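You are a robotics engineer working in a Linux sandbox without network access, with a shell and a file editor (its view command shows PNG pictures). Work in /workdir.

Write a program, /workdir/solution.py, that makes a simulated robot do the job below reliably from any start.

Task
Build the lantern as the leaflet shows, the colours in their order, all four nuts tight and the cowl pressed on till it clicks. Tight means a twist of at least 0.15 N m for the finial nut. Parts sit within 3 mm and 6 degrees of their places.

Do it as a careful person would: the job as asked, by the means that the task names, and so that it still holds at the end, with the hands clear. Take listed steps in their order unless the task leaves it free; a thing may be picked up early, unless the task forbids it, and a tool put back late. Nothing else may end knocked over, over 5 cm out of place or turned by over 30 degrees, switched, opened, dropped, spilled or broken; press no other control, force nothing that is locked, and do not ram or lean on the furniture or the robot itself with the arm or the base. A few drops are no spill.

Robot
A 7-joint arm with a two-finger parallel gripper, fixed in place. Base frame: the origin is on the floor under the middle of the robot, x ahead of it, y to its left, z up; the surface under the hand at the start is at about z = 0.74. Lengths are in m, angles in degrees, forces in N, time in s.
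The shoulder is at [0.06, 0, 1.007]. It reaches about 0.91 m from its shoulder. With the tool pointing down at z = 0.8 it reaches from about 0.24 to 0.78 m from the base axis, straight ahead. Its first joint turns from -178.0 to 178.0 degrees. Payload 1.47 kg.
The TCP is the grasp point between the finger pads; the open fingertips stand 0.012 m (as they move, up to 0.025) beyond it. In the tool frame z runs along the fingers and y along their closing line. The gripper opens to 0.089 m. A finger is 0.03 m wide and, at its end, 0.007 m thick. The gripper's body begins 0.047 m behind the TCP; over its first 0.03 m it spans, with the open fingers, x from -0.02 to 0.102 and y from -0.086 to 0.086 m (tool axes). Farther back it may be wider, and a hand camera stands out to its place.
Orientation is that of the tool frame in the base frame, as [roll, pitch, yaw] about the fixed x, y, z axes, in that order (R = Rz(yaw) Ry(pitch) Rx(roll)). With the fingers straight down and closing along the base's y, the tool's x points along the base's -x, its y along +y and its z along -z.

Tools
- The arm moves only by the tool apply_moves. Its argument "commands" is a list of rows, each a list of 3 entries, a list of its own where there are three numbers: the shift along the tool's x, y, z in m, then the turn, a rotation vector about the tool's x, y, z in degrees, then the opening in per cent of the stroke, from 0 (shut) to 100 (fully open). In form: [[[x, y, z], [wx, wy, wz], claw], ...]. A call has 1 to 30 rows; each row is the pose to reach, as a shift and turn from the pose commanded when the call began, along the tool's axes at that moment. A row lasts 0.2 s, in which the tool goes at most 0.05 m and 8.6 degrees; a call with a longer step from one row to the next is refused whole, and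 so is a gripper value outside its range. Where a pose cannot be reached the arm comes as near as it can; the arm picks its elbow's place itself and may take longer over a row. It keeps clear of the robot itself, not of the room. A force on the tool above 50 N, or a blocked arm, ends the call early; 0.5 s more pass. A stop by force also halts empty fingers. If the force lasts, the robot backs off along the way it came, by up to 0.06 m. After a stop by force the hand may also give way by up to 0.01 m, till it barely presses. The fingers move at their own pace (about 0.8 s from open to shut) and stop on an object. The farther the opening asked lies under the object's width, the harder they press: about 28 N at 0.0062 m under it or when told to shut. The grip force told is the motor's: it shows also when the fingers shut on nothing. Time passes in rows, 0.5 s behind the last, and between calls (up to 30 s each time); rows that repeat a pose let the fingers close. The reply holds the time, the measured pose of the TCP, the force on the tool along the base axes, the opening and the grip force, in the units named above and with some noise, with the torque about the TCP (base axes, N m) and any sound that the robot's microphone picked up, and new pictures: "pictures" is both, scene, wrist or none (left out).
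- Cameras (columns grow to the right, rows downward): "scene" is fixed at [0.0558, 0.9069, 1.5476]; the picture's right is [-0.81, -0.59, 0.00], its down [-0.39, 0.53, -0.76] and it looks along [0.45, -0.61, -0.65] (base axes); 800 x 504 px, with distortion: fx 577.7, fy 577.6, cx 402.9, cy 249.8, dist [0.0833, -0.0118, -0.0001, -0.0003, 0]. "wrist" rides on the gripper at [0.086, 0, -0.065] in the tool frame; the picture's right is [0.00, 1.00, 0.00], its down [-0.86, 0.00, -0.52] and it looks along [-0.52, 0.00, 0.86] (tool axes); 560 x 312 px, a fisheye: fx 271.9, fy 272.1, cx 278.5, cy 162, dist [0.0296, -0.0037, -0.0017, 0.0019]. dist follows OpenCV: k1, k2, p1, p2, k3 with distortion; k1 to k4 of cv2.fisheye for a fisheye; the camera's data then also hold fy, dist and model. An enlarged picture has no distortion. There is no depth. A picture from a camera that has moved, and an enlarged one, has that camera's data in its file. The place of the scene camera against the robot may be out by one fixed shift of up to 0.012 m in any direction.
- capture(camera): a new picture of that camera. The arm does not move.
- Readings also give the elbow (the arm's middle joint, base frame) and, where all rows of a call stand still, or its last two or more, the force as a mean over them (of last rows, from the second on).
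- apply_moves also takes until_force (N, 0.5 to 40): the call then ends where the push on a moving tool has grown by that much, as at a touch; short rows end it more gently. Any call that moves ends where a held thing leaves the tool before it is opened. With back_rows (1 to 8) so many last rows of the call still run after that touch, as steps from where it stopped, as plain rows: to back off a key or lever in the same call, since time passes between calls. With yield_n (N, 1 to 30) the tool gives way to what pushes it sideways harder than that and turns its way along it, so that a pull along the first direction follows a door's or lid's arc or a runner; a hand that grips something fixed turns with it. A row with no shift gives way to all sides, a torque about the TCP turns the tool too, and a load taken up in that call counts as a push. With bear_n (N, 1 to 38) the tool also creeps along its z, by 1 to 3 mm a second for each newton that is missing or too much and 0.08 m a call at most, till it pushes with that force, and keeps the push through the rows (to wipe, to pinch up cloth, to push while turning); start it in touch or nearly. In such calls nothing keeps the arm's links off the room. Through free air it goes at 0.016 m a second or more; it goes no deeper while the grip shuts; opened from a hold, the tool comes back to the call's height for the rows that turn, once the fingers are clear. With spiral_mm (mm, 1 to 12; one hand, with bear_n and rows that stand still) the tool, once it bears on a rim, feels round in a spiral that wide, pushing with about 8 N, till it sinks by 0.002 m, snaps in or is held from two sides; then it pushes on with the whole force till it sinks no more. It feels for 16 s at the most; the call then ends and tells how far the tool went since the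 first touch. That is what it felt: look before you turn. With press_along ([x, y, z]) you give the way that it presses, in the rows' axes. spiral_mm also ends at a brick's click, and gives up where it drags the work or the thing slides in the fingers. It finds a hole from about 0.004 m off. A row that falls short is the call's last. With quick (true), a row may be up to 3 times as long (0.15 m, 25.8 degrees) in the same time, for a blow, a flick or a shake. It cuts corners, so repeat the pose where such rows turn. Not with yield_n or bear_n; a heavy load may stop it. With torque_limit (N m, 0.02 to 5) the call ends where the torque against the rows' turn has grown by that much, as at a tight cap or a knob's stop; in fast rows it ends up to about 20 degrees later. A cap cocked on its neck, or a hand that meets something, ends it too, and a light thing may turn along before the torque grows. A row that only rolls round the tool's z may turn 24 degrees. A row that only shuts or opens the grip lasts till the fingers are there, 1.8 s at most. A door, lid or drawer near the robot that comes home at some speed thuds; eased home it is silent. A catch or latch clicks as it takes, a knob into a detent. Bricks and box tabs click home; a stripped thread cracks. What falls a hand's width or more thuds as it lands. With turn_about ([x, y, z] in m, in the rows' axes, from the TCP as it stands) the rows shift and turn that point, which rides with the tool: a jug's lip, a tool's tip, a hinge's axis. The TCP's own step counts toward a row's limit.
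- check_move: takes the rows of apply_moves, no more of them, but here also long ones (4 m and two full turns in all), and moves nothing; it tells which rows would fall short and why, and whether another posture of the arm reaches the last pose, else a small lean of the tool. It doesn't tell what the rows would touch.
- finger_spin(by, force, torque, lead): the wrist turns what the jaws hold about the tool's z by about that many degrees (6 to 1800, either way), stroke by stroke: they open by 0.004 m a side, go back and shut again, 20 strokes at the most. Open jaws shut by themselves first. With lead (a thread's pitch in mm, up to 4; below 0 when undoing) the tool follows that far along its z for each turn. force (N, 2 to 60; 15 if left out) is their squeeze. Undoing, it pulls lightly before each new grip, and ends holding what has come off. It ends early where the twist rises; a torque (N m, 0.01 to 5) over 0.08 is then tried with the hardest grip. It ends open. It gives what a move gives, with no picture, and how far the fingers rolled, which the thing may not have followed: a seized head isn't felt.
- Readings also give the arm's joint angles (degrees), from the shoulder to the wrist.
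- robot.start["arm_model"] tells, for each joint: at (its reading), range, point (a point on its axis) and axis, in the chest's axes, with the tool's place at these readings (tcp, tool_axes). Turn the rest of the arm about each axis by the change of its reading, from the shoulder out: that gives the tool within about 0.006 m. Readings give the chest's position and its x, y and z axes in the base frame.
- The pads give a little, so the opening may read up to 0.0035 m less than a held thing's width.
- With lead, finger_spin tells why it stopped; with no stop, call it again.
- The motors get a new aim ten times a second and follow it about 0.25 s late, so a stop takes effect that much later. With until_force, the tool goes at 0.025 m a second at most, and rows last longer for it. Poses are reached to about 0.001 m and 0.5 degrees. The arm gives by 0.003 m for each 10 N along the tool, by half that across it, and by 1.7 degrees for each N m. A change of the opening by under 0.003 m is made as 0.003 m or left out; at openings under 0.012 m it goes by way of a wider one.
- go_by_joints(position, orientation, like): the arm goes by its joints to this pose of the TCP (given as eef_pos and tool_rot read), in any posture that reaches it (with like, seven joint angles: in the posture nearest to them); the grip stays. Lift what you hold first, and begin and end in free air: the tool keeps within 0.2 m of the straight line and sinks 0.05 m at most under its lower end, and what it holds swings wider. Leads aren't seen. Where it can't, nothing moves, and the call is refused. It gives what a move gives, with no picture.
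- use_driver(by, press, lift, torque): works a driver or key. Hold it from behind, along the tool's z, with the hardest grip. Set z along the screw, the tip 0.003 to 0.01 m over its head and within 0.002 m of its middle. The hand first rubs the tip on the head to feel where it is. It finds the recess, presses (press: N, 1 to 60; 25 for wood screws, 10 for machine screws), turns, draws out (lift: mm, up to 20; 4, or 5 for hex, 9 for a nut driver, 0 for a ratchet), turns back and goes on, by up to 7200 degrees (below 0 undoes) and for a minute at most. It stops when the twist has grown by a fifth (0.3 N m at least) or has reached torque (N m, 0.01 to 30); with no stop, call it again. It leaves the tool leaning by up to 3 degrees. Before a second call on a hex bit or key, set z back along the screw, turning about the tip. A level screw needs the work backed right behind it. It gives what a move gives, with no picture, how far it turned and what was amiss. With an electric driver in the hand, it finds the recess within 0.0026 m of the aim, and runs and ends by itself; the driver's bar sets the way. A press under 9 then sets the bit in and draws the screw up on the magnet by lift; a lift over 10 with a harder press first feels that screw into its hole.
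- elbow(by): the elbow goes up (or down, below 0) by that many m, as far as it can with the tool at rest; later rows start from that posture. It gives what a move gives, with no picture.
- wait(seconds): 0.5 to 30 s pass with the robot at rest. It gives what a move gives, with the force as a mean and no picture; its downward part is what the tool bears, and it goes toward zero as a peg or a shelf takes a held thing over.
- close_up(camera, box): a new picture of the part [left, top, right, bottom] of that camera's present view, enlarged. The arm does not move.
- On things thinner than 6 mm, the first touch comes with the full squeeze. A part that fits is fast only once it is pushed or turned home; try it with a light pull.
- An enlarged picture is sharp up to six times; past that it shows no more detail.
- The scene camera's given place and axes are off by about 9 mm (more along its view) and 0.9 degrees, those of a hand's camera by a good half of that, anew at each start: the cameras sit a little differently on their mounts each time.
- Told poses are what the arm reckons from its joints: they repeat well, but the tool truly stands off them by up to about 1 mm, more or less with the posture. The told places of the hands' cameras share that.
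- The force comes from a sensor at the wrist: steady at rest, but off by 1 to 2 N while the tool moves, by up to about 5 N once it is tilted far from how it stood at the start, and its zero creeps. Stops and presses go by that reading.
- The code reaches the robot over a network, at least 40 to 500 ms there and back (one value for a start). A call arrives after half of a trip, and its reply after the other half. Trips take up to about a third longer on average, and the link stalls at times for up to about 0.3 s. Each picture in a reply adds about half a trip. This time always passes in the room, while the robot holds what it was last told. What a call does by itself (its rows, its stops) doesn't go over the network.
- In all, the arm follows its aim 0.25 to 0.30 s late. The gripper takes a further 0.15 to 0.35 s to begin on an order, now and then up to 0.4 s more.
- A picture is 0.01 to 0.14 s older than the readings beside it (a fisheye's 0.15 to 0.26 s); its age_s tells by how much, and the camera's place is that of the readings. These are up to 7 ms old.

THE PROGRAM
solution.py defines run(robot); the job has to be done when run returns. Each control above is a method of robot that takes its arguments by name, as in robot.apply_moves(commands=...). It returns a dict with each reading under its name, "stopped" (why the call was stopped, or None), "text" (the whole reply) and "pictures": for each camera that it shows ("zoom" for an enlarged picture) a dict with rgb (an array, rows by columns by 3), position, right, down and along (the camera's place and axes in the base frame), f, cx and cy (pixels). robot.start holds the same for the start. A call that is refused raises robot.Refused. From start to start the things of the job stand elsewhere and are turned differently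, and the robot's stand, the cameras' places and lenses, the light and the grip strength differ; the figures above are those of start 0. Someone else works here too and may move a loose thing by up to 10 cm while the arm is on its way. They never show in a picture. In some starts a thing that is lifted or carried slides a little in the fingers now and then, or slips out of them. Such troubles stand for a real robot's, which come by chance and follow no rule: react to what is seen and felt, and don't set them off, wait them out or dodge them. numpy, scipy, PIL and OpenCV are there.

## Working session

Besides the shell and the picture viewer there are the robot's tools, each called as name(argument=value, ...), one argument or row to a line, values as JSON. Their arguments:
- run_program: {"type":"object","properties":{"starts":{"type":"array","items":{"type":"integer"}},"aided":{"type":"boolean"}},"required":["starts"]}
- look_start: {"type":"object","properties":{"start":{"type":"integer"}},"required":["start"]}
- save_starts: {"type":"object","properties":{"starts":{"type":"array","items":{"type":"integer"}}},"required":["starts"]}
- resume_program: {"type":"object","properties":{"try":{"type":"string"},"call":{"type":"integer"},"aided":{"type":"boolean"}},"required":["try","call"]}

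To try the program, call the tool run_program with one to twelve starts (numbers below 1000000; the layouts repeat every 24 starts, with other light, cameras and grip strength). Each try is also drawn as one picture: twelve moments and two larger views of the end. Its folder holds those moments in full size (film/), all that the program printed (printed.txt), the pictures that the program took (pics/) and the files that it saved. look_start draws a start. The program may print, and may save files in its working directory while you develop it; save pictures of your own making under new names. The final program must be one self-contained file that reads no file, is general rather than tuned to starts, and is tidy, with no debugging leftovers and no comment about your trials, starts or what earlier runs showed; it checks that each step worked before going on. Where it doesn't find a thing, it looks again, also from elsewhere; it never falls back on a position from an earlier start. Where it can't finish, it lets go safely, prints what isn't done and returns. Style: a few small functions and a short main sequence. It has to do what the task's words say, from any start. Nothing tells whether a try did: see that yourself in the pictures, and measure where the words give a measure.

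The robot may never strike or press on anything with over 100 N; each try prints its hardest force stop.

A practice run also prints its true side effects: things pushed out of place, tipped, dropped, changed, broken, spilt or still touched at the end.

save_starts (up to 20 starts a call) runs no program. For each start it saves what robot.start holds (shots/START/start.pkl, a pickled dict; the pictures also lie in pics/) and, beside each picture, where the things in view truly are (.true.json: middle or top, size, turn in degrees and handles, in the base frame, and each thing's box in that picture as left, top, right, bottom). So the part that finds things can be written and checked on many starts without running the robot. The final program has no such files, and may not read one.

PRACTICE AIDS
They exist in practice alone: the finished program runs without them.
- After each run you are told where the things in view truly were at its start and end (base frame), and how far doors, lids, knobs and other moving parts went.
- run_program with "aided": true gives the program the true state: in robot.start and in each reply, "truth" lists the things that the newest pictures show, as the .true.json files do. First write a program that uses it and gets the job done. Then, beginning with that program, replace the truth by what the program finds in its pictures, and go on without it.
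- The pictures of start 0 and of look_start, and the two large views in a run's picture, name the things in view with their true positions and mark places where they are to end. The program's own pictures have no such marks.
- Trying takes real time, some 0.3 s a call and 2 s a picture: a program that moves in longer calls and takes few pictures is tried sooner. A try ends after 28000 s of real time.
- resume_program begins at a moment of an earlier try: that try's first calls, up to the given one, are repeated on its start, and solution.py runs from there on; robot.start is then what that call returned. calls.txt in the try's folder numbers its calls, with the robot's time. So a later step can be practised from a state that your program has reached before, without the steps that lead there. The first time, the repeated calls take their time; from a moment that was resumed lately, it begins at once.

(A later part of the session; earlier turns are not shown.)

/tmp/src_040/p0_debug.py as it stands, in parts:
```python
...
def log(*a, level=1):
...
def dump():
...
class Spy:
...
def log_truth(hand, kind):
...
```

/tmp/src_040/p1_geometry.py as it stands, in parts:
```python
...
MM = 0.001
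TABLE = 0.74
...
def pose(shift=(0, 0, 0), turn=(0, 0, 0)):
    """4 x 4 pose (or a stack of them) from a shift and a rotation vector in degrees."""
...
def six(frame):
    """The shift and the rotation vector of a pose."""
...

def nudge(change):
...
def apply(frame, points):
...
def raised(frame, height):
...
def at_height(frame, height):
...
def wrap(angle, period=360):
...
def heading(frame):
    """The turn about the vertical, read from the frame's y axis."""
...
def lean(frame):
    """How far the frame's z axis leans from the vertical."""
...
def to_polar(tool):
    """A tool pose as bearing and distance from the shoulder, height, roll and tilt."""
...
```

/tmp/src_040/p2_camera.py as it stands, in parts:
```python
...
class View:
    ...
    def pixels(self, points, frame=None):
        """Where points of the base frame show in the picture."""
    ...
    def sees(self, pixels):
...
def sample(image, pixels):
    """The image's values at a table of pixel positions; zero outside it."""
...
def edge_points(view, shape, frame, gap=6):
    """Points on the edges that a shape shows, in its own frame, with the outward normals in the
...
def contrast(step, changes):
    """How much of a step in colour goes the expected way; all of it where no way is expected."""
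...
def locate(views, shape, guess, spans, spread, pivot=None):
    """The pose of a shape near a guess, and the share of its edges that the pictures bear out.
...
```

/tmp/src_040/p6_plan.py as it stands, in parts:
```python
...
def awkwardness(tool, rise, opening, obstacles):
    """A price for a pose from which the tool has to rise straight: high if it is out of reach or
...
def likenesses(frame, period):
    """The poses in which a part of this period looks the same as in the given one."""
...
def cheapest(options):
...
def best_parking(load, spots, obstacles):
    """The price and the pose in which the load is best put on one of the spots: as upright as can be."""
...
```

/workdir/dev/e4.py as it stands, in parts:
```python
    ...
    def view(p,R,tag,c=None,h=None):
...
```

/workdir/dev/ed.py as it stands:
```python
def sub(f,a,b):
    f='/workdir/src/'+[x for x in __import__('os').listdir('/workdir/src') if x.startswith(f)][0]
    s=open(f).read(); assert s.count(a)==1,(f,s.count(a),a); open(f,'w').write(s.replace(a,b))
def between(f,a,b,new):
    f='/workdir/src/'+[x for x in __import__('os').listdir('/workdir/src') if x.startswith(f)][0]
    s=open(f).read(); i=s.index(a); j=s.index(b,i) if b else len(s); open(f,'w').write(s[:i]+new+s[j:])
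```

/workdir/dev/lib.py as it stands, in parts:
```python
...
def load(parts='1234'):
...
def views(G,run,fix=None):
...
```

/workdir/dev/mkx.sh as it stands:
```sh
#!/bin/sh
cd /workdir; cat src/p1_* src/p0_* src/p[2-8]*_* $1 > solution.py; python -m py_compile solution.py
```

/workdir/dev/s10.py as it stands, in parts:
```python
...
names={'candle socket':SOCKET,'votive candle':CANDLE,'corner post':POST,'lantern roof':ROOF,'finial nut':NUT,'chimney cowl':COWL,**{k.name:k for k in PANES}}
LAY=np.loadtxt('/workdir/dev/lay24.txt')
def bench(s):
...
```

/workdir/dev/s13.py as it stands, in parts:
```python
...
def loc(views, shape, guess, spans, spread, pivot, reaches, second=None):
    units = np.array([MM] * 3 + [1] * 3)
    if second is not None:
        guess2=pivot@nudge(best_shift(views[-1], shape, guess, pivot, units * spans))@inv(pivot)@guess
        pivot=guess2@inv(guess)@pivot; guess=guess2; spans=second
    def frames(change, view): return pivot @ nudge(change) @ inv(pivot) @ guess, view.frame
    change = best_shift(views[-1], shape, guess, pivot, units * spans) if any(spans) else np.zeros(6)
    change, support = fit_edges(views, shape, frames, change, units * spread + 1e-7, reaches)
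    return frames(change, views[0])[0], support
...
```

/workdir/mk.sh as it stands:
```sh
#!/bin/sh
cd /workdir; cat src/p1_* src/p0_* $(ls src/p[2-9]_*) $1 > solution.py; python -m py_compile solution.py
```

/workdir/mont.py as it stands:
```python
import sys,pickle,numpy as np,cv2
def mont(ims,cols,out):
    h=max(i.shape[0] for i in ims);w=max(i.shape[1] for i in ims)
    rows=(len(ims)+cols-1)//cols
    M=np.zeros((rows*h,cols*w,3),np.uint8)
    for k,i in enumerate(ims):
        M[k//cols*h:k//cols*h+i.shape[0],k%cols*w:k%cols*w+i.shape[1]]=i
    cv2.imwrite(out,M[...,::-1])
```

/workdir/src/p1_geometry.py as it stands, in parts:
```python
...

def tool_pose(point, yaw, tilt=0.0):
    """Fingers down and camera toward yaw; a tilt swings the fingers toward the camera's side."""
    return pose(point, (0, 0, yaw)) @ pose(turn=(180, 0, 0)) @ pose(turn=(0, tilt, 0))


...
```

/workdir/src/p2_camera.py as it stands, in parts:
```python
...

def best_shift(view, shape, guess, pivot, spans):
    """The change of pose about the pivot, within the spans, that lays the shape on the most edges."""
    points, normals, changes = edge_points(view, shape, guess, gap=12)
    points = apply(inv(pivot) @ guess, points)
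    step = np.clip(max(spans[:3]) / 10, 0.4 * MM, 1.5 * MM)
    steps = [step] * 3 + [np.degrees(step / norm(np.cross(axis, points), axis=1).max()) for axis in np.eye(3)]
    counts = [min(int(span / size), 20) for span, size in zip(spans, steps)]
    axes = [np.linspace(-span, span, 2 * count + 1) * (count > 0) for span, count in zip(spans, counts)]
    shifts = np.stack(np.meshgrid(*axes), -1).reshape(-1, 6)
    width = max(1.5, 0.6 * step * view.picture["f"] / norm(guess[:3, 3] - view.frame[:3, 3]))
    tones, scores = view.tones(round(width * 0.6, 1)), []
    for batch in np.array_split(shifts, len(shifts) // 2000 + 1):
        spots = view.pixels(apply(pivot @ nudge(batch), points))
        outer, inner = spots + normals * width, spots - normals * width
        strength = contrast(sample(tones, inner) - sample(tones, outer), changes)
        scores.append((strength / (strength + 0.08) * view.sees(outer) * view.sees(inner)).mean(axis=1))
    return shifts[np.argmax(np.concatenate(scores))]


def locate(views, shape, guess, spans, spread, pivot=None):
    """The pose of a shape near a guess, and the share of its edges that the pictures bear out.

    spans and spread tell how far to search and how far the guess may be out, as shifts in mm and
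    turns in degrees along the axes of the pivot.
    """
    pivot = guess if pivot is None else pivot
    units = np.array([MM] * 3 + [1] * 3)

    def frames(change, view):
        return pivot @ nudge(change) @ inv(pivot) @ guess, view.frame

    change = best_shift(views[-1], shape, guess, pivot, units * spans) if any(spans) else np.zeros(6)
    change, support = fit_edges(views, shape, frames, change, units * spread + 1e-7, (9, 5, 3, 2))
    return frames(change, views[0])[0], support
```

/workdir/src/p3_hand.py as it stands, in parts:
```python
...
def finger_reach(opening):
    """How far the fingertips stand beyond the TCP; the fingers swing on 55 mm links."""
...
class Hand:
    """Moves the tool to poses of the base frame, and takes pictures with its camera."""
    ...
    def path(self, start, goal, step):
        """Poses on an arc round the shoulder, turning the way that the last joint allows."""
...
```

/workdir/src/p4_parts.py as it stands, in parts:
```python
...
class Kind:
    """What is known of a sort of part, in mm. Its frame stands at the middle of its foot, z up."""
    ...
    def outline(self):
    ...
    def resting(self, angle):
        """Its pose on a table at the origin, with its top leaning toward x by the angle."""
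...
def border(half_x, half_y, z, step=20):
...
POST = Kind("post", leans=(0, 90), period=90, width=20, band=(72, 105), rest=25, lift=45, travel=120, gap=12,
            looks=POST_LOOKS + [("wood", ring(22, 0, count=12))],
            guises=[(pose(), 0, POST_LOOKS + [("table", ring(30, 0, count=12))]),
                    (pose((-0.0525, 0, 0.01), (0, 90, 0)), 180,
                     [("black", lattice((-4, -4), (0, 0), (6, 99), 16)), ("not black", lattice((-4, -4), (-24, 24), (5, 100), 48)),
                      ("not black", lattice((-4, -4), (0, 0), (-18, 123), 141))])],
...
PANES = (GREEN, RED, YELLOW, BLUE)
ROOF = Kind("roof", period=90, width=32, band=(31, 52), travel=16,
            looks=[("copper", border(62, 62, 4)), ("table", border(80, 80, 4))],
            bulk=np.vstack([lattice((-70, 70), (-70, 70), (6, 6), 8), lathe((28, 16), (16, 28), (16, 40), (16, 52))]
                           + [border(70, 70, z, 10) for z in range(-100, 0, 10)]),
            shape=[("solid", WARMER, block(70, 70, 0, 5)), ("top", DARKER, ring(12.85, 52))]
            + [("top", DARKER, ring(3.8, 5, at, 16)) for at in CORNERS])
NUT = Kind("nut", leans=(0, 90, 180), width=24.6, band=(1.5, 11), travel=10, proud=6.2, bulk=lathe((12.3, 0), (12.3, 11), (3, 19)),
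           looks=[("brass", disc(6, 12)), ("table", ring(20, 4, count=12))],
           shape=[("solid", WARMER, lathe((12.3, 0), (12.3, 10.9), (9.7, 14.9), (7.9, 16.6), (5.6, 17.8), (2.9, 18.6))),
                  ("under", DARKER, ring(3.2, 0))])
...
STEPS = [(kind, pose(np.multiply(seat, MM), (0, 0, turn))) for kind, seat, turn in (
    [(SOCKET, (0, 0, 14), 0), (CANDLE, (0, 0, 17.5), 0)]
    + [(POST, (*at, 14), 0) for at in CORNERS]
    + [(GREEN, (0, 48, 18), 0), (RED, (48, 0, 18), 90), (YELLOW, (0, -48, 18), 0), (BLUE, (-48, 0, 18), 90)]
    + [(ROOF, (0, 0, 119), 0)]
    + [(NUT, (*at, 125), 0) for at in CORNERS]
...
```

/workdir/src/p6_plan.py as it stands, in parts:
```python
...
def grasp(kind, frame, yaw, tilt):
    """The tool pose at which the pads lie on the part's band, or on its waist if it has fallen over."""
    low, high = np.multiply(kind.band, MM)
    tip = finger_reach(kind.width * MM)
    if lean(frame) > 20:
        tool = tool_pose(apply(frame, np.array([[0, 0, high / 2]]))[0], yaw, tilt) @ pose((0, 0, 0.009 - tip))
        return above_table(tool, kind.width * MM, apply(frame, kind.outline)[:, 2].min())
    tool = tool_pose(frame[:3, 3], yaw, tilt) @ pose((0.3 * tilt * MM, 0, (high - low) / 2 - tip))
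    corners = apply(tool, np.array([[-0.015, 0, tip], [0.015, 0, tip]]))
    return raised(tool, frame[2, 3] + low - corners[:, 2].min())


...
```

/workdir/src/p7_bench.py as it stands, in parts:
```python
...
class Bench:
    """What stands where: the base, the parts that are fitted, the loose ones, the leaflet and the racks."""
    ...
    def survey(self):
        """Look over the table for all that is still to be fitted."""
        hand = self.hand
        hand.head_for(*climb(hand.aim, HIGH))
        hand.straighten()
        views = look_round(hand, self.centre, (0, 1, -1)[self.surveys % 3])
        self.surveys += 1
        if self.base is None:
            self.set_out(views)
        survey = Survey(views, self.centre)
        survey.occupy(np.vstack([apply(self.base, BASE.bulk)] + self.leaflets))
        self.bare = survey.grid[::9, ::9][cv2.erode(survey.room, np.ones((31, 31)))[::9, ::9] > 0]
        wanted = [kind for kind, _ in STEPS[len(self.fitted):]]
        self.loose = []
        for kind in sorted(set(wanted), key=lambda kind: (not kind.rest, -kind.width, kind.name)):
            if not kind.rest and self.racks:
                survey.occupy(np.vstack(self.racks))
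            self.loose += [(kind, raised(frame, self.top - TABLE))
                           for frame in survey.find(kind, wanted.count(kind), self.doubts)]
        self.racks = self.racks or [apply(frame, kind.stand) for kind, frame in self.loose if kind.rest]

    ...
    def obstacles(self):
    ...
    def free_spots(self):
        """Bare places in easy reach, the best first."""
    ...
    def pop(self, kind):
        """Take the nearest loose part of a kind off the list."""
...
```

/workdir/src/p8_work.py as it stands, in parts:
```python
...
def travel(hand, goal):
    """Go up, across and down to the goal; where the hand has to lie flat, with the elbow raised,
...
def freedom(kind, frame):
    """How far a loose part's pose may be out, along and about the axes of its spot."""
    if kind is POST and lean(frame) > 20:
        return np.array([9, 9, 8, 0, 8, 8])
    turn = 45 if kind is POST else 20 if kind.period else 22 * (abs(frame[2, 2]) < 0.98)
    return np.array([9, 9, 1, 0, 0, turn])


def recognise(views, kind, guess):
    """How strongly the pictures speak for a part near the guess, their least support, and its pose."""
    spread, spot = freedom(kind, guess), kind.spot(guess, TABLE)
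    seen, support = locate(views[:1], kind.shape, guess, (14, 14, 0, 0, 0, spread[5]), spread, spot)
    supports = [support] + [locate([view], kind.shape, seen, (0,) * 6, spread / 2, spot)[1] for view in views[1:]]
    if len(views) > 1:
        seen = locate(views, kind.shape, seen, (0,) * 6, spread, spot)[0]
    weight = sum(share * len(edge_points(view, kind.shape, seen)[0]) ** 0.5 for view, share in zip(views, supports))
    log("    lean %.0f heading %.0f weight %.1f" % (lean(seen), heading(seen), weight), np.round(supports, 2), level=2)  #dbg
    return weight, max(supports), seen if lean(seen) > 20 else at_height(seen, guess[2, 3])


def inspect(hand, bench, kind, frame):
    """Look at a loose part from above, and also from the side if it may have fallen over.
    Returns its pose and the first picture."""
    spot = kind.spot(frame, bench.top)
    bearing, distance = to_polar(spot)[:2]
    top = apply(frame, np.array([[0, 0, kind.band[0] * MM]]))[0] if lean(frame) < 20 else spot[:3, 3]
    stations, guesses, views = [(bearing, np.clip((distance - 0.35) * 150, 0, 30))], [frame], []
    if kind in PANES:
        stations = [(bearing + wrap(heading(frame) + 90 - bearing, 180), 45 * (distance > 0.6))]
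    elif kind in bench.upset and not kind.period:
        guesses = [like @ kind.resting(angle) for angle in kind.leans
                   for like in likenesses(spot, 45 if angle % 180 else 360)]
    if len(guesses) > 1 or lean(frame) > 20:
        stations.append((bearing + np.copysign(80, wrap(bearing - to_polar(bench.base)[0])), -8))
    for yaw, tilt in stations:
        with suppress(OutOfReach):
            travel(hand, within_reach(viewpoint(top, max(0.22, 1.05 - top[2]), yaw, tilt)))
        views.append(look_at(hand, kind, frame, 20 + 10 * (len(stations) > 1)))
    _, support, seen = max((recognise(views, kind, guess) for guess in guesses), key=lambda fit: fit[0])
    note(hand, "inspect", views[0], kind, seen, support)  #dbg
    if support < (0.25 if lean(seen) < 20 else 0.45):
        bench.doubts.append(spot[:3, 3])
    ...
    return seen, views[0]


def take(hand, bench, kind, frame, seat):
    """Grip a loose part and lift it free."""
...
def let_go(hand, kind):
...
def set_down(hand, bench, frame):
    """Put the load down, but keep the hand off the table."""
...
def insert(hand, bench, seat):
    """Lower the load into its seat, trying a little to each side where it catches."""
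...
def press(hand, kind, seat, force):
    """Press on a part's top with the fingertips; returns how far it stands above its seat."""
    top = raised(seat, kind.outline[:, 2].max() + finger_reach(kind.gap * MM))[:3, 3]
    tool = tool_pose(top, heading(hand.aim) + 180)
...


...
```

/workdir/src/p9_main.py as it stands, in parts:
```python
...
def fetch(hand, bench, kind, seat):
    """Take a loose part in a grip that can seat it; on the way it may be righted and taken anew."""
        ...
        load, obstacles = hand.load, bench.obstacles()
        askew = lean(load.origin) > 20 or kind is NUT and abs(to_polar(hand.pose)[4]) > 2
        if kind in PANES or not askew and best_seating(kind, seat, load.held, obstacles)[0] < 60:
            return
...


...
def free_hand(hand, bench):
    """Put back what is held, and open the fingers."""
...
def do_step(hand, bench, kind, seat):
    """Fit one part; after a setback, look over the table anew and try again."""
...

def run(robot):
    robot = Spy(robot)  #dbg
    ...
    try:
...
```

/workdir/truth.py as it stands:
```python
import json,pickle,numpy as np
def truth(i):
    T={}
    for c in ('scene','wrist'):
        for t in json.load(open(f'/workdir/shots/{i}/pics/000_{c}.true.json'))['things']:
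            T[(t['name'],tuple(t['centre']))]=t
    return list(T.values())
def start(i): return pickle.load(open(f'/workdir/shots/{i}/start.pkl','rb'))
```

```bash
cd /workdir && cat > /tmp/e.py <<'E'
import sys; sys.path.insert(0,'/workdir/dev')
from ed import *
sub('p8','''kind.outline[:, 2].max() + finger_reach(kind.gap * MM))''','''kind.outline[:, 2].max() + finger_reach(kind.gap * MM) + MM)''')
sub('p4','''ROOF = Kind("roof", period=90, width=32, band=(31, 52), travel=16,
            looks=[("copper", border(62, 62, 4)), ("table", border(80, 80, 4))],
''','''ROOF = Kind("roof", leans=(0, 11), period=90, width=32, band=(31, 52), travel=16,
            looks=[("copper", border(62, 62, 4)), ("table", border(80, 80, 4))],
            guises=[(pose((0, 0, 0.024), (0, 4, 0)), 90,
                     [("copper", border(62, 62, 4)), ("not copper", border(80, 80, 4))])],
''')
sub('p1','''def tool_pose(''','''def askew(frame):
    return lean(frame) > 3


def tool_pose(''')
sub('p8','''    if kind is POST and lean(frame) > 20:
        return np.array([9, 9, 8, 0, 8, 8])
''','''    if kind.period and askew(frame):
        return np.array([9, 9, 8, 0, 8, 8] if kind is POST else [9, 9, 8, 8, 8, 20])
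''')
sub('p8','seen if lean(seen) > 20 else at_height(seen, guess[2, 3])','seen if askew(guess) else at_height(seen, guess[2, 3])')
sub('p8','''    elif kind in bench.upset and not kind.period:
        guesses = [like @ kind.resting(angle) for angle in kind.leans
                   for like in likenesses(spot, 45 if angle % 180 else 360)]
    if len(guesses) > 1 or lean(frame) > 20:''','''    elif kind in bench.upset and kind is not POST:
        guesses += [like @ kind.resting(angle) for angle in kind.leans
                    for like in likenesses(spot, (kind.period or 45) if angle % 180 else 360)]
    if len(guesses) > 1 or askew(frame):''')
sub('p8','(0.25 if lean(seen) < 20 else 0.45)','(0.45 if askew(seen) else 0.25)')
sub('p9','''        askew = lean(load.origin) > 20 or kind is NUT and abs(to_polar(hand.pose)[4]) > 2
        if kind in PANES or not askew and best''','''        crooked = askew(load.origin) or kind is NUT and abs(to_polar(hand.pose)[4]) > 2
        if kind in PANES or not crooked and best''')
sub('p6','''    tool = tool_pose(frame[:3, 3], yaw, tilt) @ pose((0.3 * tilt * MM, 0, (high - low) / 2 - tip))
    corners = apply(tool, np.array([[-0.015, 0, tip], [0.015, 0, tip]]))
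    return raised(tool, frame[2, 3] + low - corners[:, 2].min())''','''    foot, middle = apply(frame, np.array([[0, 0, low], [0, 0, (low + high) / 2]]))
    tool = tool_pose(middle, yaw, tilt) @ pose((0.3 * tilt * MM, 0, (high - low) / 2 - tip))
    corners = apply(tool, np.array([[-0.015, 0, tip], [0.015, 0, tip]]))
    return raised(tool, foot[2] - corners[:, 2].min())''')
sub('p7','''key=lambda kind: (not kind.rest, -kind.width, kind.name)):
            if not kind.rest and self.racks:''','''key=lambda kind: (not kind.rest, kind is not ROOF, -kind.width, kind.name)):
            if self.racks and not kind.rest and kind is not ROOF:''')
E
python /tmp/e.py && ./mk.sh && cat > dev/e18.py <<'E'

def grab(hand, bench, kind):
    seat = bench.base @ [s for o, s in STEPS if o is kind][0]
    take(hand, bench, kind, bench.pop(kind), seat)

def run(robot):
    robot = Spy(robot)
    try:
        hand = Hand(robot); bench = Bench(hand); bench.survey()
        for colour in ():
            pass
        posts = [f for k, f in bench.loose if k is POST]
        panes = [f for k, f in bench.loose if k in PANES]
        # the post block serves as the rack once the posts are on the base
        for kind, seat in STEPS[:10]:
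            do_step(hand, bench, kind, seat)
        log("READY", robot.n)
        pickle.dump(dict(bench={k: v for k, v in bench.__dict__.items() if k in ("centre","base","top","leaflets","racks","surveys")}, fix=hand.camera_fix, fitted=[s for _, s in bench.fitted], panes=panes, posts=posts), open("state.pkl", "wb"))
        centre = np.mean([f[:3, 3] for f in panes], axis=0)
        for k, (dx, dy, turn) in enumerate(((0.085, 0, 10), (0, 0.01, 40), (-0.09, 0.03, 45), (0.07, -0.06, 25))):
            log("ROOF")
            try:
                if k: bench.survey()
                grab(hand, bench, ROOF)
                f = pose((centre[0], centre[1], TABLE + 0.06), (0, 0, heading(panes[0]))) @ pose((dx, dy, 0))
                f = cheapest([(awkwardness(l @ inv(hand.load.held), 0.02, 0.04, bench.obstacles()[:5]), l) for l in likenesses(f @ pose(turn=(0, 0, turn)), 90)])[1]
                travel(hand, f @ inv(hand.load.held)); let_go(hand, ROOF); bench.upset.add(ROOF)
                for attempt in range(3):
                    try:
                        free_hand(hand, bench); bench.survey(); log_truth(hand, ROOF)
                        log("  loose", [six(f).round(3) for k, f in bench.loose if k is ROOF])
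                        fetch(hand, bench, ROOF, bench.base @ STEPS[10][1])
                        log("  FETCHED")
                        price, frame = best_parking(hand.load, bench.free_spots(), bench.obstacles())
                        set_down(hand, bench, frame); break
                    except Setback as t: log("SETBACK", t)
            except Setback as t: log("SETBACK", t); free_hand(hand, bench)
    except Exception:
        log(traceback.format_exc())
    dump()
E
python - <<'E'
s=open('/workdir/src/p9_main.py').read()
open('/tmp/x.py','w').write(s[:s.index('def run(robot)')]+open('/workdir/dev/e18.py').read())
E
dev/mkx.sh /tmp/x.py
```

```text
(no output)
```

run_program(
  starts=[66,55],
  aided=true,
)

```text
start 66: the program ran to its end; ended at 736 s after 313 calls; force stops 0; side effects: none; picture: runs/042_start66/film.png
truly, at the start (base frame, m): candle socket middle [0.407, 0.152, 0.75], turned -177.0 degrees; votive candle middle [0.438, -0.269, 0.767], turned 115.0 degrees; corner post middle [0.638, 0.039, 0.818], turned -89.0 degrees; blue pane middle [0.673, 0.39, 0.802], turned -103.0 degrees; corner post middle [0.639, -0.021, 0.818], turned -89.0 degrees; yellow pane middle [0.575, 0.412, 0.802], turned -103.0 degrees; corner post middle [0.64, -0.081, 0.818], turned -89.0 degrees; red pane middle [0.722, 0.379, 0.802], turned -103.0 degrees; corner post middle [0.641, -0.141, 0.818], turned -89.0 degrees; green pane middle [0.624, 0.401, 0.802], turned -103.0 degrees; lantern roof middle [0.591, 0.592, 0.766], turned 118.0 degrees; finial nut middle [0.672, 0.132, 0.749], turned -159.0 degrees; finial nut middle [0.498, 0.044, 0.749], turned -163.0 degrees; finial nut middle [0.425, -0.061, 0.749], turned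 34.0 degrees; finial nut middle [0.754, -0.079, 0.749], turned -44.0 degrees; chimney cowl middle [0.448, -0.121, 0.753], turned 114.0 degrees
truly, at the end (base frame, m): votive candle middle [0.55, 0.2, 0.785], turned 160.0 degrees; corner post middle [0.598, 0.152, 0.807], turned -90.0 degrees; blue pane middle [0.502, 0.201, 0.809], turned -90.0 degrees; corner post middle [0.598, 0.248, 0.807], turned -1.0 degrees; yellow pane middle [0.551, 0.152, 0.809], turned 180.0 degrees; corner post middle [0.502, 0.248, 0.807], turned 1.0 degrees; red pane middle [0.598, 0.2, 0.809], turned -90.0 degrees; corner post middle [0.502, 0.152, 0.807], turned -91.0 degrees; green pane middle [0.551, 0.248, 0.809], turned -180.0 degrees; lantern roof middle [0.41, 0.368, 0.766], turned 45.0 degrees; finial nut middle [0.672, 0.132, 0.749], turned -159.0 degrees; finial nut middle [0.498, 0.044, 0.749], turned -163.0 degrees; finial nut middle [0.754, -0.079, 0.749], turned -44.0 degrees; lantern base middle [0.55, 0.2, 0.807], turned -90.0 degrees; slotted block middle [0.648, 0.396, 0.756], turned -103.0 degrees

start 55: the program ran to its end; ended at 903 s after 418 calls; force stops 0; side effects: none; picture: runs/042_start55/film.png
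truly, at the start (base frame, m): candle socket middle [0.492, 0.025, 0.75], turned 103.0 degrees; votive candle middle [0.784, 0.022, 0.767], turned 93.0 degrees; corner post middle [0.63, 0.016, 0.818], turned -89.0 degrees; blue pane middle [0.504, 0.375, 0.802], turned -103.0 degrees; corner post middle [0.631, -0.044, 0.818], turned -89.0 degrees; yellow pane middle [0.407, 0.398, 0.802], turned -103.0 degrees; corner post middle [0.632, -0.104, 0.818], turned -89.0 degrees; red pane middle [0.553, 0.364, 0.802], turned -103.0 degrees; corner post middle [0.634, -0.164, 0.818], turned -89.0 degrees; green pane middle [0.456, 0.386, 0.802], turned -103.0 degrees; lantern roof middle [0.539, 0.614, 0.766], turned -40.0 degrees; finial nut middle [0.707, 0.206, 0.749], turned 31.0 degrees; finial nut middle [0.419, -0.1, 0.749], turned -31.0 degrees; finial nut middle [0.777, -0.12, 0.749], turned 137.0 degrees; finial nut middle [0.693, 0.096, 0.749], turned 68.0 degrees; chimney cowl middle [0.405, 0.248, 0.753], turned 152.0 degrees
truly, at the end (base frame, m): corner post middle [0.598, 0.248, 0.807], turned -179.0 degrees; corner post middle [0.598, 0.152, 0.807], turned 0.0 degrees; yellow pane middle [0.55, 0.153, 0.809], turned 180.0 degrees; red pane middle [0.598, 0.2, 0.809], turned -90.0 degrees; green pane middle [0.55, 0.249, 0.809], turned -180.0 degrees; lantern roof middle [0.553, 0.45, 0.791], turned -72.0 degrees; finial nut middle [0.707, 0.206, 0.749], turned 31.0 degrees; finial nut middle [0.419, -0.1, 0.749], turned -31.0 degrees; finial nut middle [0.777, -0.12, 0.749], turned 137.0 degrees; chimney cowl middle [0.405, 0.248, 0.753], turned 152.0 degrees; slotted block middle [0.48, 0.381, 0.756], turned -103.0 degrees; lantern base middle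 [0.55, 0.2, 0.807], turned -90.0 degrees; leaflet middle [0.853, 0.567, 0.873], turned -96.0 degrees
Setback with the blue pane: the blue pane has been moved
Setback with the blue pane: the blue pane has been moved
```

```bash
cd /workdir && for s in 66 55; do echo == $s; sed -n '/^READY/,$p' runs/042_start$s/log1.txt | grep -v "NOTE\|grasp price" | cut -c1-150; done; sed -n '/^BLUE/,/^READY/p' runs/042_start55/log1.txt | cut -c1-150
```

```text
== 66
READY 168
ROOF
  inspect #36 [173] [590.5 592.  740.5] sup 0.68 t 440 err [-0.5 -0.   0.5] tilt 0/0 dyaw 0.2
  near #37 [175] [591.1 592.3 740.5] sup 0.02 t 446 err [-90.9  14.3   0.5] tilt 0/0 dyaw 1.4
SETBACK the roof has been moved
ROOF
  inspect #46 [198] [681.4 578.4 740.5] sup 0.74 t 483 err [-0.6  0.4  0.5] tilt 0/0 dyaw 0.5
  near #47 [200] [681.2 577.8 740.2] sup 0.70 t 488 err [-0.8 -0.2  0.2] tilt 0/0 dyaw 0.5
  TRUTH [('lantern roof', [0.643, 0.398, 0.798], 0)]
  loose [array([ 0.647,  0.404,  0.764, -1.117,  3.895, 31.987])]
  inspect #56 [231] [642.4 398.2 771.8] sup 0.60 t 546 err [-0.6  0.1 -0.2] tilt 0/0 dyaw -0.3
  near #58 [233] [642.1 397.7 772.3] sup 0.48 t 557 err [-0.8 -0.3  0.3] tilt 0/0 dyaw -0.3
  FETCHED
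  set down [ 0.8  0.5 -0.3  0.2 -0.3 -0.3] [0.2, -0.2, -2.1] [48.5, 19.3, -2.0, 124.6, 1.0, 30.7, 0.9]
ROOF
  inspect #67 [262] [411.1 369.7 739.8] sup 0.67 t 615 err [ 0.2 -0.5 -0.2] tilt 0/0 dyaw -0.1
  near #69 [264] [411.2 368.9 740.6] sup 0.51 t 624 err [ 0.3 -1.2  0.6] tilt 0/0 dyaw -0.1
SETBACK the arm fell short
  set down [-0.1  0.4 -1.2  0.2  0.1  0.1] [0.4, -0.3, 0.5] [59.1, 22.6, -13.1, 119.0, 8.1, 39.1, -4.0]
ROOF
  inspect #78 [298] [409.4 367.9 740.1] sup 0.69 t 691 err [ 0.6 -0.3  0.1] tilt 0/1 dyaw 0.2
  near #80 [300] [409.1 367.3 740.5] sup 0.50 t 701 err [ 0.2 -0.9  0.5] tilt 0/1 dyaw 0.2
SETBACK the arm does not get there
  set down [ 0.1 -0.1  0.  -0.1 -0.1  0.2] [0.3, -0.3, -2.3] [48.7, 21.4, -2.3, 119.7, 1.4, 39.0, -13.9]
== 55
READY 212
ROOF
  inspect #56 [214] [538.6 615.2 740.2] sup 0.75 t 496 err [-0.4  1.2  0.2] tilt 0/0 dyaw -0.5
  near #57 [216] [537.6 612.6 740.4] sup 0.14 t 502 err [ 74.6 -61.4   0.4] tilt 0/0 dyaw -0.5
SETBACK the roof has been moved
ROOF
  inspect #66 [237] [463.2 675.  740.2] sup 0.73 t 536 err [0.2 1.  0.2] tilt 0/0 dyaw -0.4
  near #67 [239] [463.  675.1 740.4] sup 0.69 t 542 err [0.  1.1 0.4] tilt 0/0 dyaw -0.5
  TRUTH [('lantern roof', [0.469, 0.382, 0.798], 0)]
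  loose [array([ 0.474,  0.386,  0.764, -1.117,  3.895, 31.987])]
  inspect #76 [267] [469.6 383.2 771.7] sup 0.68 t 592 err [ 0.6  1.2 -0.3] tilt 0/0 dyaw 0.4
  near #78 [269] [469.3 383.1 772.3] sup 0.56 t 602 err [0.3 1.1 0.3] tilt 0/0 dyaw 0.5
  FETCHED
  set down [ 0.8  0.9 -0.4 -0.1 -0.1  0. ] [0.7, -0.5, -2.9] [-10.1, 24.6, -24.0, 117.7, 15.1, 40.3, -13.7]
ROOF
  inspect #87 [299] [ 491.2 -282.   740.2] sup 0.77 t 662 err [0.2 0.  0.2] tilt 0/0 dyaw 0.2
  near #89 [301] [ 491.3 -281.8  740.4] sup 0.52 t 672 err [0.3 0.2 0.4] tilt 0/0 dyaw 0.3
SETBACK the arm fell short
  set down [ 1.5  1.  25.1  0.3 -0.2  0.1] [0.7, 0.0, -3.6] [-20.8, 20.5, -12.9, 116.8, 6.8, 43.7, -8.2]
ROOF
  inspect #98 [335] [ 489.5 -281.6  740.2] sup 0.75 t 739 err [0.5 0.4 0.2] tilt 0/0 dyaw -0.2
  near #100 [337] [ 489.3 -281.3  740.5] sup 0.52 t 749 err [0.3 0.7 0.5] tilt 0/0 dyaw -0.1
  TRUTH [('lantern roof', [0.552, 0.446, 0.792], 16)]
  loose [array([ 0.554,  0.466,  0.74 ,  0.   ,  0.   , 24.   ])]
  inspect #109 [367] [550.5 439.9 766.2] sup 0.73 t 806 err [ 0.1  1.  -0.9] tilt 16/16 dyaw -2.2
  near #111 [370] [550.5 440.  767.3] sup 0.49 t 818 err [0.2 1.1 0.3] tilt 16/16 dyaw -2.3
SETBACK the roof was not gripped
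  TRUTH [('lantern roof', [0.553, 0.45, 0.791], 16)]
  loose [array([ 0.554,  0.474,  0.74 ,  0.   ,  0.   , 24.   ])]
  inspect #120 [395] [552.  444.3 764.9] sup 0.44 t 862 err [ 0.5  1.1 -1. ] tilt 16/16 dyaw -2.0
SETBACK the roof is not where it was seen
  TRUTH [('lantern roof', [0.553, 0.45, 0.791], 16)]
  loose [array([ 0.53 ,  0.522,  0.74 ,  0.   ,  0.   , 24.   ])]
  inspect #130 [418] [523.  534.4 745.8] sup 0.11 t 903 err [-27.8  89.9 -19.9] tilt 16/13 dyaw -0.6
SETBACK the roof is not where it was seen
BLUE PANE
  inspect #34 [153] [498.1 380.3 752.2] sup 0.62 t 380 err [-5.9  5.3  0.2] tilt 0/0 dyaw 0.1
  grasp price 0.6 roll 36 tilt 0 lean 0
  near #35 [155] [501.  378.1 752.4] sup 0.23 t 386 err [-3.   3.1  0.4] tilt 0/0 dyaw 0.3
SETBACK the blue pane has been moved 0.0189 None t 386 [498. 380. 902.] None
  TRUTH [('blue pane', [0.504, 0.375, 0.802], 0)]
  inspect #44 [176] [498.9 379.6 752.2] sup 0.58 t 418 err [-5.1  4.6  0.2] tilt 0/0 dyaw 0.1
  grasp price 0.6 roll 36 tilt 0 lean 0
  near #45 [178] [501.2 377.6 752.2] sup 0.19 t 424 err [-2.8  2.6  0.2] tilt 0/0 dyaw 0.0
SETBACK the blue pane has been moved 0.0179 None t 424 [499. 380. 901.] None
  NOTE posture [9.8, 30.7, 50.1, 62.9, -23.1, 95.8, -24.0] 431.0 [40.84  0.45  1.1   0.    0.  ]
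  NOTE now [39.9, -5.3, 1.0, 101.0, -0.1, 84.2, -0.2]
  TRUTH [('blue pane', [0.504, 0.375, 0.802], 0)]
  inspect #54 [201] [504.  376.2 752.2] sup 0.64 t 460 err [0.  1.2 0.2] tilt 0/0 dyaw 0.2
  grasp price 0.6 roll 37 tilt 0 lean 0
  near #55 [203] [504.5 376.8 752.2] sup 0.48 t 466 err [0.5 1.8 0.2] tilt 0/0 dyaw -0.1
  seat price 0.4 [24.41  0.49  0.85 65.54 -0.14]
  down 6 [-0.4 -0.8  1.3  0.2 -0.   0.2] [0.1, 0.1, 0.4] [-0.08, 0.07, -0.01] 
READY 212
```

```bash
cd /workdir && grep -n "closed" runs/042_start55/log2.txt | tail -2; sed -n '/^READY/,$p' runs/042_start66/log2.txt | grep -B3 "fell short\|not get there" | cut -c1-200; cd dev && python sh.py 042_start55 34,44,54 440 60
```

```text
571:  closed 0.0316 27.7 [0.5, -0.1, 0.9]
623:  closed 0.0348 27.2 [-0.4, -0.8, 2.2]
    miss [0.51 0.95 0.16 0.1  0.1  0.25]
    move [611.6 318.1 873.7] [3.9, 1.1, 18.0] 0.0316  
    miss [  6.33   2.48 -18.22  -0.06   1.53  -0.24]
SETBACK the arm fell short
--
  NOTE now [33.1, 28.5, 2.6, 56.4, -1.6, 95.1, -84.7]
    move [647.2 405.8 880.1] [0.4, -0.3, -3.0] 0.0316  
  NOTE out of reach, approached as far as the arm can: row 9 (row 9: the arm is stretched; short by 0.031 m and 0.0 degrees)|joints allow a turn about the tool's z of: [260.0, -90.0]|chest position: [
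SETBACK the arm does not get there
```

View /workdir/v/m1.png

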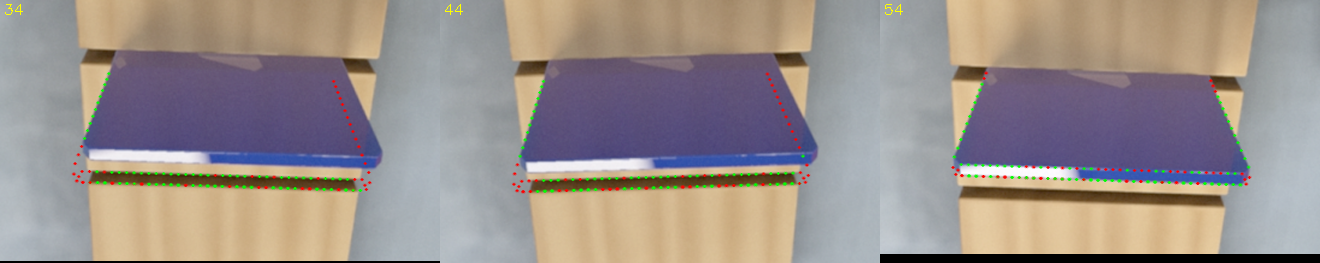

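```bash
cd /workdir && cat dev/lib.py | head -40; cat > /tmp/e.py <<'E'
import sys; sys.path.insert(0,'/workdir/dev')
from ed import *
between('p2','def best_shift(','def locate(','''def edge_strengths(view, shape, guess, changes, step):
    """How strong the picture's edges are under the shape, after each of these changes of its pose."""
    points, normals, colours = edge_points(view, shape, guess, gap=12)
    width = max(1.5, 0.6 * step * view.picture["f"] / norm(guess[:3, 3] - view.frame[:3, 3]))
    tones, scores = view.tones(round(width * 0.6, 1)), []
    for batch in np.array_split(changes, len(changes) // 2000 + 1):
        spots = view.pixels(apply(batch @ guess, points))
        outer, inner = spots + normals * width, spots - normals * width
        strength = contrast(sample(tones, inner) - sample(tones, outer), colours)
        scores.append((strength / (strength + 0.08) * view.sees(outer) * view.sees(inner)).mean(axis=1))
    return np.concatenate(scores)


def best_shift(views, shape, guess, pivot, spans):
    """The change of pose about the pivot, within the spans, that lays the shape on the most edges."""
    points = apply(inv(pivot) @ guess, edge_points(views[0], shape, guess, gap=12)[0])
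    step = np.clip(max(spans[:3]) / 10, 0.4 * MM, 1.5 * MM)
    steps = [step] * 3 + [np.degrees(step / norm(np.cross(axis, points), axis=1).max()) for axis in np.eye(3)]
    counts = [min(int(span / size), 20) for span, size in zip(spans, steps)]
    axes = [np.linspace(-span, span, 2 * count + 1) * (count > 0) for span, count in zip(spans, counts)]
    shifts = np.stack(np.meshgrid(*axes), -1).reshape(-1, 6)
    changes = pivot @ nudge(shifts) @ inv(pivot)
    return shifts[np.argmax(sum(edge_strengths(view, shape, guess, changes, step) for view in views))]


''')
sub('p2','best_shift(views[-1], shape','best_shift(views, shape')
E
python /tmp/e.py; cat > dev/s15.py <<'E'
# pane fits on saved pictures
from lib import *
import glob,time
from multiprocessing import Pool
G=load('12345678'); globals().update({k:v for k,v in G.items() if k!="__name__"})
K={k.name:k for k,_ in STEPS}
def job(run):
    rng=np.random.default_rng(1); V=views(G,run); out=[]
    for a,b in zip(V,V[1:]):
        if a.rec['fits'] and b.rec['fits'] and a.rec['fits'][0][0]=='inspect' and 'pane' in a.rec['fits'][0][1] and 'truth' in b.rec:
            kind=K[a.rec['fits'][0][1]]; t=b.rec['truth']; f0=a.rec['fits'][0][2]
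            T=pose((*t['centre'][:2],f0[2,3]),(0,0,heading(f0)-wrap(heading(f0)-t['yaw'],180)))
            for rep in range(2):
                guess=T@pose((*rng.uniform(-.008,.008,2),0),(0,0,rng.uniform(-8,8)))
                frame=recognise([a],kind,guess)[2] if rep else f0
                spot=kind.spot(frame,TABLE); spread=np.minimum(freedom(kind, frame), (2, 2, 0.7, 0, 2, 2))
                s1,p1=locate([b],kind.shape,frame,(0,3,0,0,0,3),spread,spot); s1=locate([a,b],kind.shape,s1,(0,)*6,spread,spot)[0]
                t0=time.time()
                s2,_=locate([a,b],kind.shape,frame,(8,10,0,0,0,3),spread*2,spot); p2=locate([b],kind.shape,s2,(0,)*6,spread,spot)[1]
                e=lambda f:(six(inv(T)@f)*[1000,1000,1000,1,1,1])[[0,1,5]]
                out.append((run,kind.name,e(frame),e(s1),p1,e(s2),p2,time.time()-t0))
    return out
runs=[d.split('/')[-1] for r in ('034','040','041','042') for d in glob.glob('/workdir/runs/%s_*'%r)]
with Pool(6) as P: R=sum(P.map(job,runs),[])
for name in ('green pane','red pane','yellow pane','blue pane'):
    r=[x for x in R if x[1]==name]
    for i,l in ((2,'first'),(3,'old'),(5,'new')):
        E=np.abs([x[i] for x in r]); print(name,l,len(r),'median',np.median(E,0).round(1),'max',E.max(0).round(1),'bad',(E[:,:2].max(1)>2.2).sum(), '' if i==2 else 'minsup %s'%np.sort([x[i+1] for x in r])[:4].round(2))
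print(np.mean([x[7] for x in R]))
for x in R:
    if np.abs(x[5][:2]).max()>2.2: print(x[0],x[1],x[2].round(1),x[3].round(1),x[5].round(1))
E
cd dev && time python s15.py
```

```text
import glob,pickle,sys,numpy as np,cv2
sys.path.insert(0,'/workdir')
from mont import mont
from truth import truth,start
def load(parts='1234'):
    G={'__name__':'sol'}
    fs=sorted(glob.glob('/workdir/src/p[%s]_*.py'%parts))
    for f in fs[:1]+['/workdir/src/p0_debug.py']+fs[1:]:
        exec(compile(open(f).read(),f,'exec'),G)
    G['log']=lambda *a,**k: None
    return G
def views(G,run,fix=None):
    out=[]
    for v in pickle.load(open(f'/workdir/runs/{run}/views.pkl','rb')):
        if v['picture'].get('model')!='fisheye' and v['picture']['f']>610:
            v['picture']=G['shrunk'](v['picture'],600); v['free']=cv2.resize(v['free'].astype(np.float32),v['picture']['rgb'].shape[1::-1],interpolation=cv2.INTER_AREA)
        w=G['View'](v['picture'],v['frame'] if fix is None else G['camera_pose'](v['picture'])@fix); w.free=v['free'].astype(np.float32); w.tool=v['tool']; w.rec=v
        out.append(w)
    return out
def overlay(G,view,shape,frame,scale=1.0,gamma=0.6,crop=None):
    im=(255*(view.rgb/255.)**gamma).astype(np.uint8)
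    P,N,C=G['edge_points'](view,shape,frame); S=view.pixels(G['apply'](frame,P)); off,found=G['nearest_edges'](view,S,N,C,2)
    seen=view.sees(S); o=np.zeros(2)
    if crop:
        lo=np.maximum(S.min(0)-crop,0).astype(int); hi=(S.max(0)+crop).astype(int); im=im[lo[1]:hi[1],lo[0]:hi[0]]; o=lo
        scale=scale/max(im.shape[:2]) if scale>10 else scale
    im=cv2.resize(im,None,fx=scale,fy=scale,interpolation=cv2.INTER_AREA if scale<1 else cv2.INTER_CUBIC)
    for s,f,d,v in zip(S,found,off,seen):
        if not np.isfinite(s).all() or abs(s).max()>5000: continue
        c=(0,255,0) if f and abs(d)<1.5 else (255,0,0) if v else (0,0,255)
        cv2.circle(im,tuple(np.round(((s-o+.5)*scale-.5)*16).astype(int)),14,c,-1,cv2.LINE_AA,4)
    return im
green pane first 56 median [0.4 0.6 0.2] max [1.7 1.8 0.5] bad 0 
green pane old 56 median [0.5 0.4 0.1] max [1.6 1.2 0.5] bad 0 minsup [0.31 0.33 0.44 0.45]
green pane new 56 median [0.5 0.4 0.1] max [1.7 1.9 0.4] bad 0 minsup [0.12 0.13 0.16 0.18]
red pane first 54 median [0.4 0.4 0.1] max [2.  2.4 0.5] bad 4 
red pane old 54 median [0.6 0.4 0.2] max [2.  1.2 0.5] bad 0 minsup [0.36 0.46 0.47 0.48]
red pane new 54 median [0.6 0.4 0.2] max [2.  2.6 0.5] bad 4 minsup [0.21 0.22 0.23 0.24]
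yellow pane first 62 median [0.3 0.5 0.2] max [1.5 1.6 0.5] bad 0 
yellow pane old 62 median [0.4 0.5 0.2] max [1.7 1.1 0.6] bad 0 minsup [0.3  0.32 0.32 0.33]
yellow pane new 62 median [0.4 0.5 0.2] max [1.7 2.  2. ] bad 0 minsup [0.11 0.17 0.19 0.2 ]
blue pane first 58 median [0.6 0.7 0.1] max [3.9 7.9 1. ] bad 10 
blue pane old 58 median [0.6 0.4 0.1] max [2.5 4.4 0.8] bad 8 minsup [0.11 0.12 0.12 0.14]
blue pane new 58 median [0.6 0.3 0.1] max [1.8 2.7 0.6] bad 4 minsup [0.21 0.23 0.25 0.29]
0.3237895519837089
040_start61 red pane [ 0.7 -2.4 -0.1] [ 1.7  0.7 -0.2] [ 0.9 -2.6 -0.2]
040_start61 red pane [ 0.7 -2.3 -0. ] [ 1.6  0.7 -0.1] [ 0.9 -2.6 -0.2]
040_start61 blue pane [ 0.9 -2.6 -0. ] [ 1.9  0.8 -0. ] [ 0.8 -2.7 -0. ]
040_start61 blue pane [ 0.8 -2.6  0. ] [ 1.9  0.8 -0.1] [ 0.9 -2.7 -0. ]
041_start61 red pane [ 0.7 -2.4 -0. ] [ 1.8  0.9 -0.2] [ 0.7 -2.5 -0.1]
041_start61 red pane [ 0.7 -2.4 -0. ] [ 1.9  0.9 -0.2] [ 0.7 -2.5 -0.1]
041_start61 blue pane [ 0.8 -2.1  0. ] [ 1.8  0.4 -0.1] [ 0.8 -2.5 -0.1]
041_start61 blue pane [ 0.8 -2.1  0. ] [ 1.8  0.4 -0.1] [ 0.8 -2.5 -0.1]
real	0m31.378s
user	0m54.067s
sys	0m4.538s
```

```bash
cd /workdir/dev && for v in 1 2 3; do python - $v <<'E'
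import sys
s=open('s15.py').read()
a=s.index("                s2,_=locate([a,b]"); b=s.index("\n",a)
new={'1':"s2,p2=locate([b],kind.shape,frame,(0,9,0,0,0,3),spread*[1,2,1,1,1,1],spot); s2=locate([a,b],kind.shape,s2,(0,)*6,spread,spot)[0]",
'2':"s2,_=locate([a,b],kind.shape,frame,(8,10,0,0,0,2),spread*2,spot); s2,p2=locate([b],kind.shape,s2,(0,3,0,0,0,3),spread,spot); s2=locate([a,b],kind.shape,s2,(0,)*6,spread,spot)[0]",
'3':"s2,p2=locate([b],kind.shape,frame,(6,9,0,0,0,3),spread*[2,2,1,1,1,1],spot); s2=locate([a,b],kind.shape,s2,(0,)*6,spread,spot)[0]"}[sys.argv[1]]
open('/tmp/s15v.py','w').write("import sys; sys.path.insert(0,'/workdir/dev')\n"+s[:a]+"                "+new+s[b:])
E
echo V$v; python /tmp/s15v.py | grep -v "first\|old" | head -9; done
```

```text
V1
green pane new 56 median [0.5 0.4 0.1] max [1.7 1.2 0.5] bad 0 minsup [0.34 0.35 0.4  0.4 ]
red pane new 54 median [0.6 0.4 0.2] max [2.  1.2 0.5] bad 0 minsup [0.42 0.45 0.46 0.47]
yellow pane new 62 median [0.4 0.4 0.2] max [1.7 1.1 1. ] bad 0 minsup [0.31 0.32 0.33 0.33]
blue pane new 58 median [0.7 0.3 0.1] max [1.9 1.  0.6] bad 0 minsup [0.31 0.4  0.41 0.42]
0.16561219277589218
V2
green pane new 56 median [0.5 0.4 0.1] max [1.8 1.2 0.5] bad 0 minsup [0.24 0.38 0.4  0.41]
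red pane new 54 median [0.6 0.4 0.2] max [2.  1.2 0.5] bad 0 minsup [0.37 0.38 0.46 0.48]
yellow pane new 62 median [0.5 0.5 0.2] max [1.7 1.1 0.6] bad 0 minsup [0.26 0.29 0.3  0.34]
blue pane new 58 median [0.6 0.3 0.1] max [2.1 1.  0.6] bad 0 minsup [0.31 0.39 0.39 0.4 ]
0.3821988717369411
V3
green pane new 56 median [0.6 0.4 0.1] max [4.5 1.2 0.5] bad 3 minsup [0.33 0.33 0.35 0.36]
red pane new 54 median [0.6 0.4 0.2] max [2.  1.3 0.5] bad 0 minsup [0.47 0.47 0.48 0.48]
yellow pane new 62 median [0.5 0.5 0.2] max [1.6 1.1 0.6] bad 0 minsup [0.33 0.33 0.34 0.35]
blue pane new 58 median [0.8 0.4 0.1] max [3.4 1.  0.6] bad 2 minsup [0.27 0.38 0.39 0.39]
0.2253280256105506
034_start12 green pane [ 0.1 -1.3 -0.1] [1.  0.8 0.1] [4.5 0.8 0.1]
040_start12 green pane [-0.  -1.1 -0.1] [1.2 1.  0.3] [4.4 1.  0.5]
040_start12 green pane [-0.  -1.1 -0.1] [1.3 1.  0.3] [4.4 1.  0.4]
040_start51 blue pane [-0.  -0.9  0.1] [-0.1 -0.5  0.2] [ 3.4 -0.6  0.1]
```

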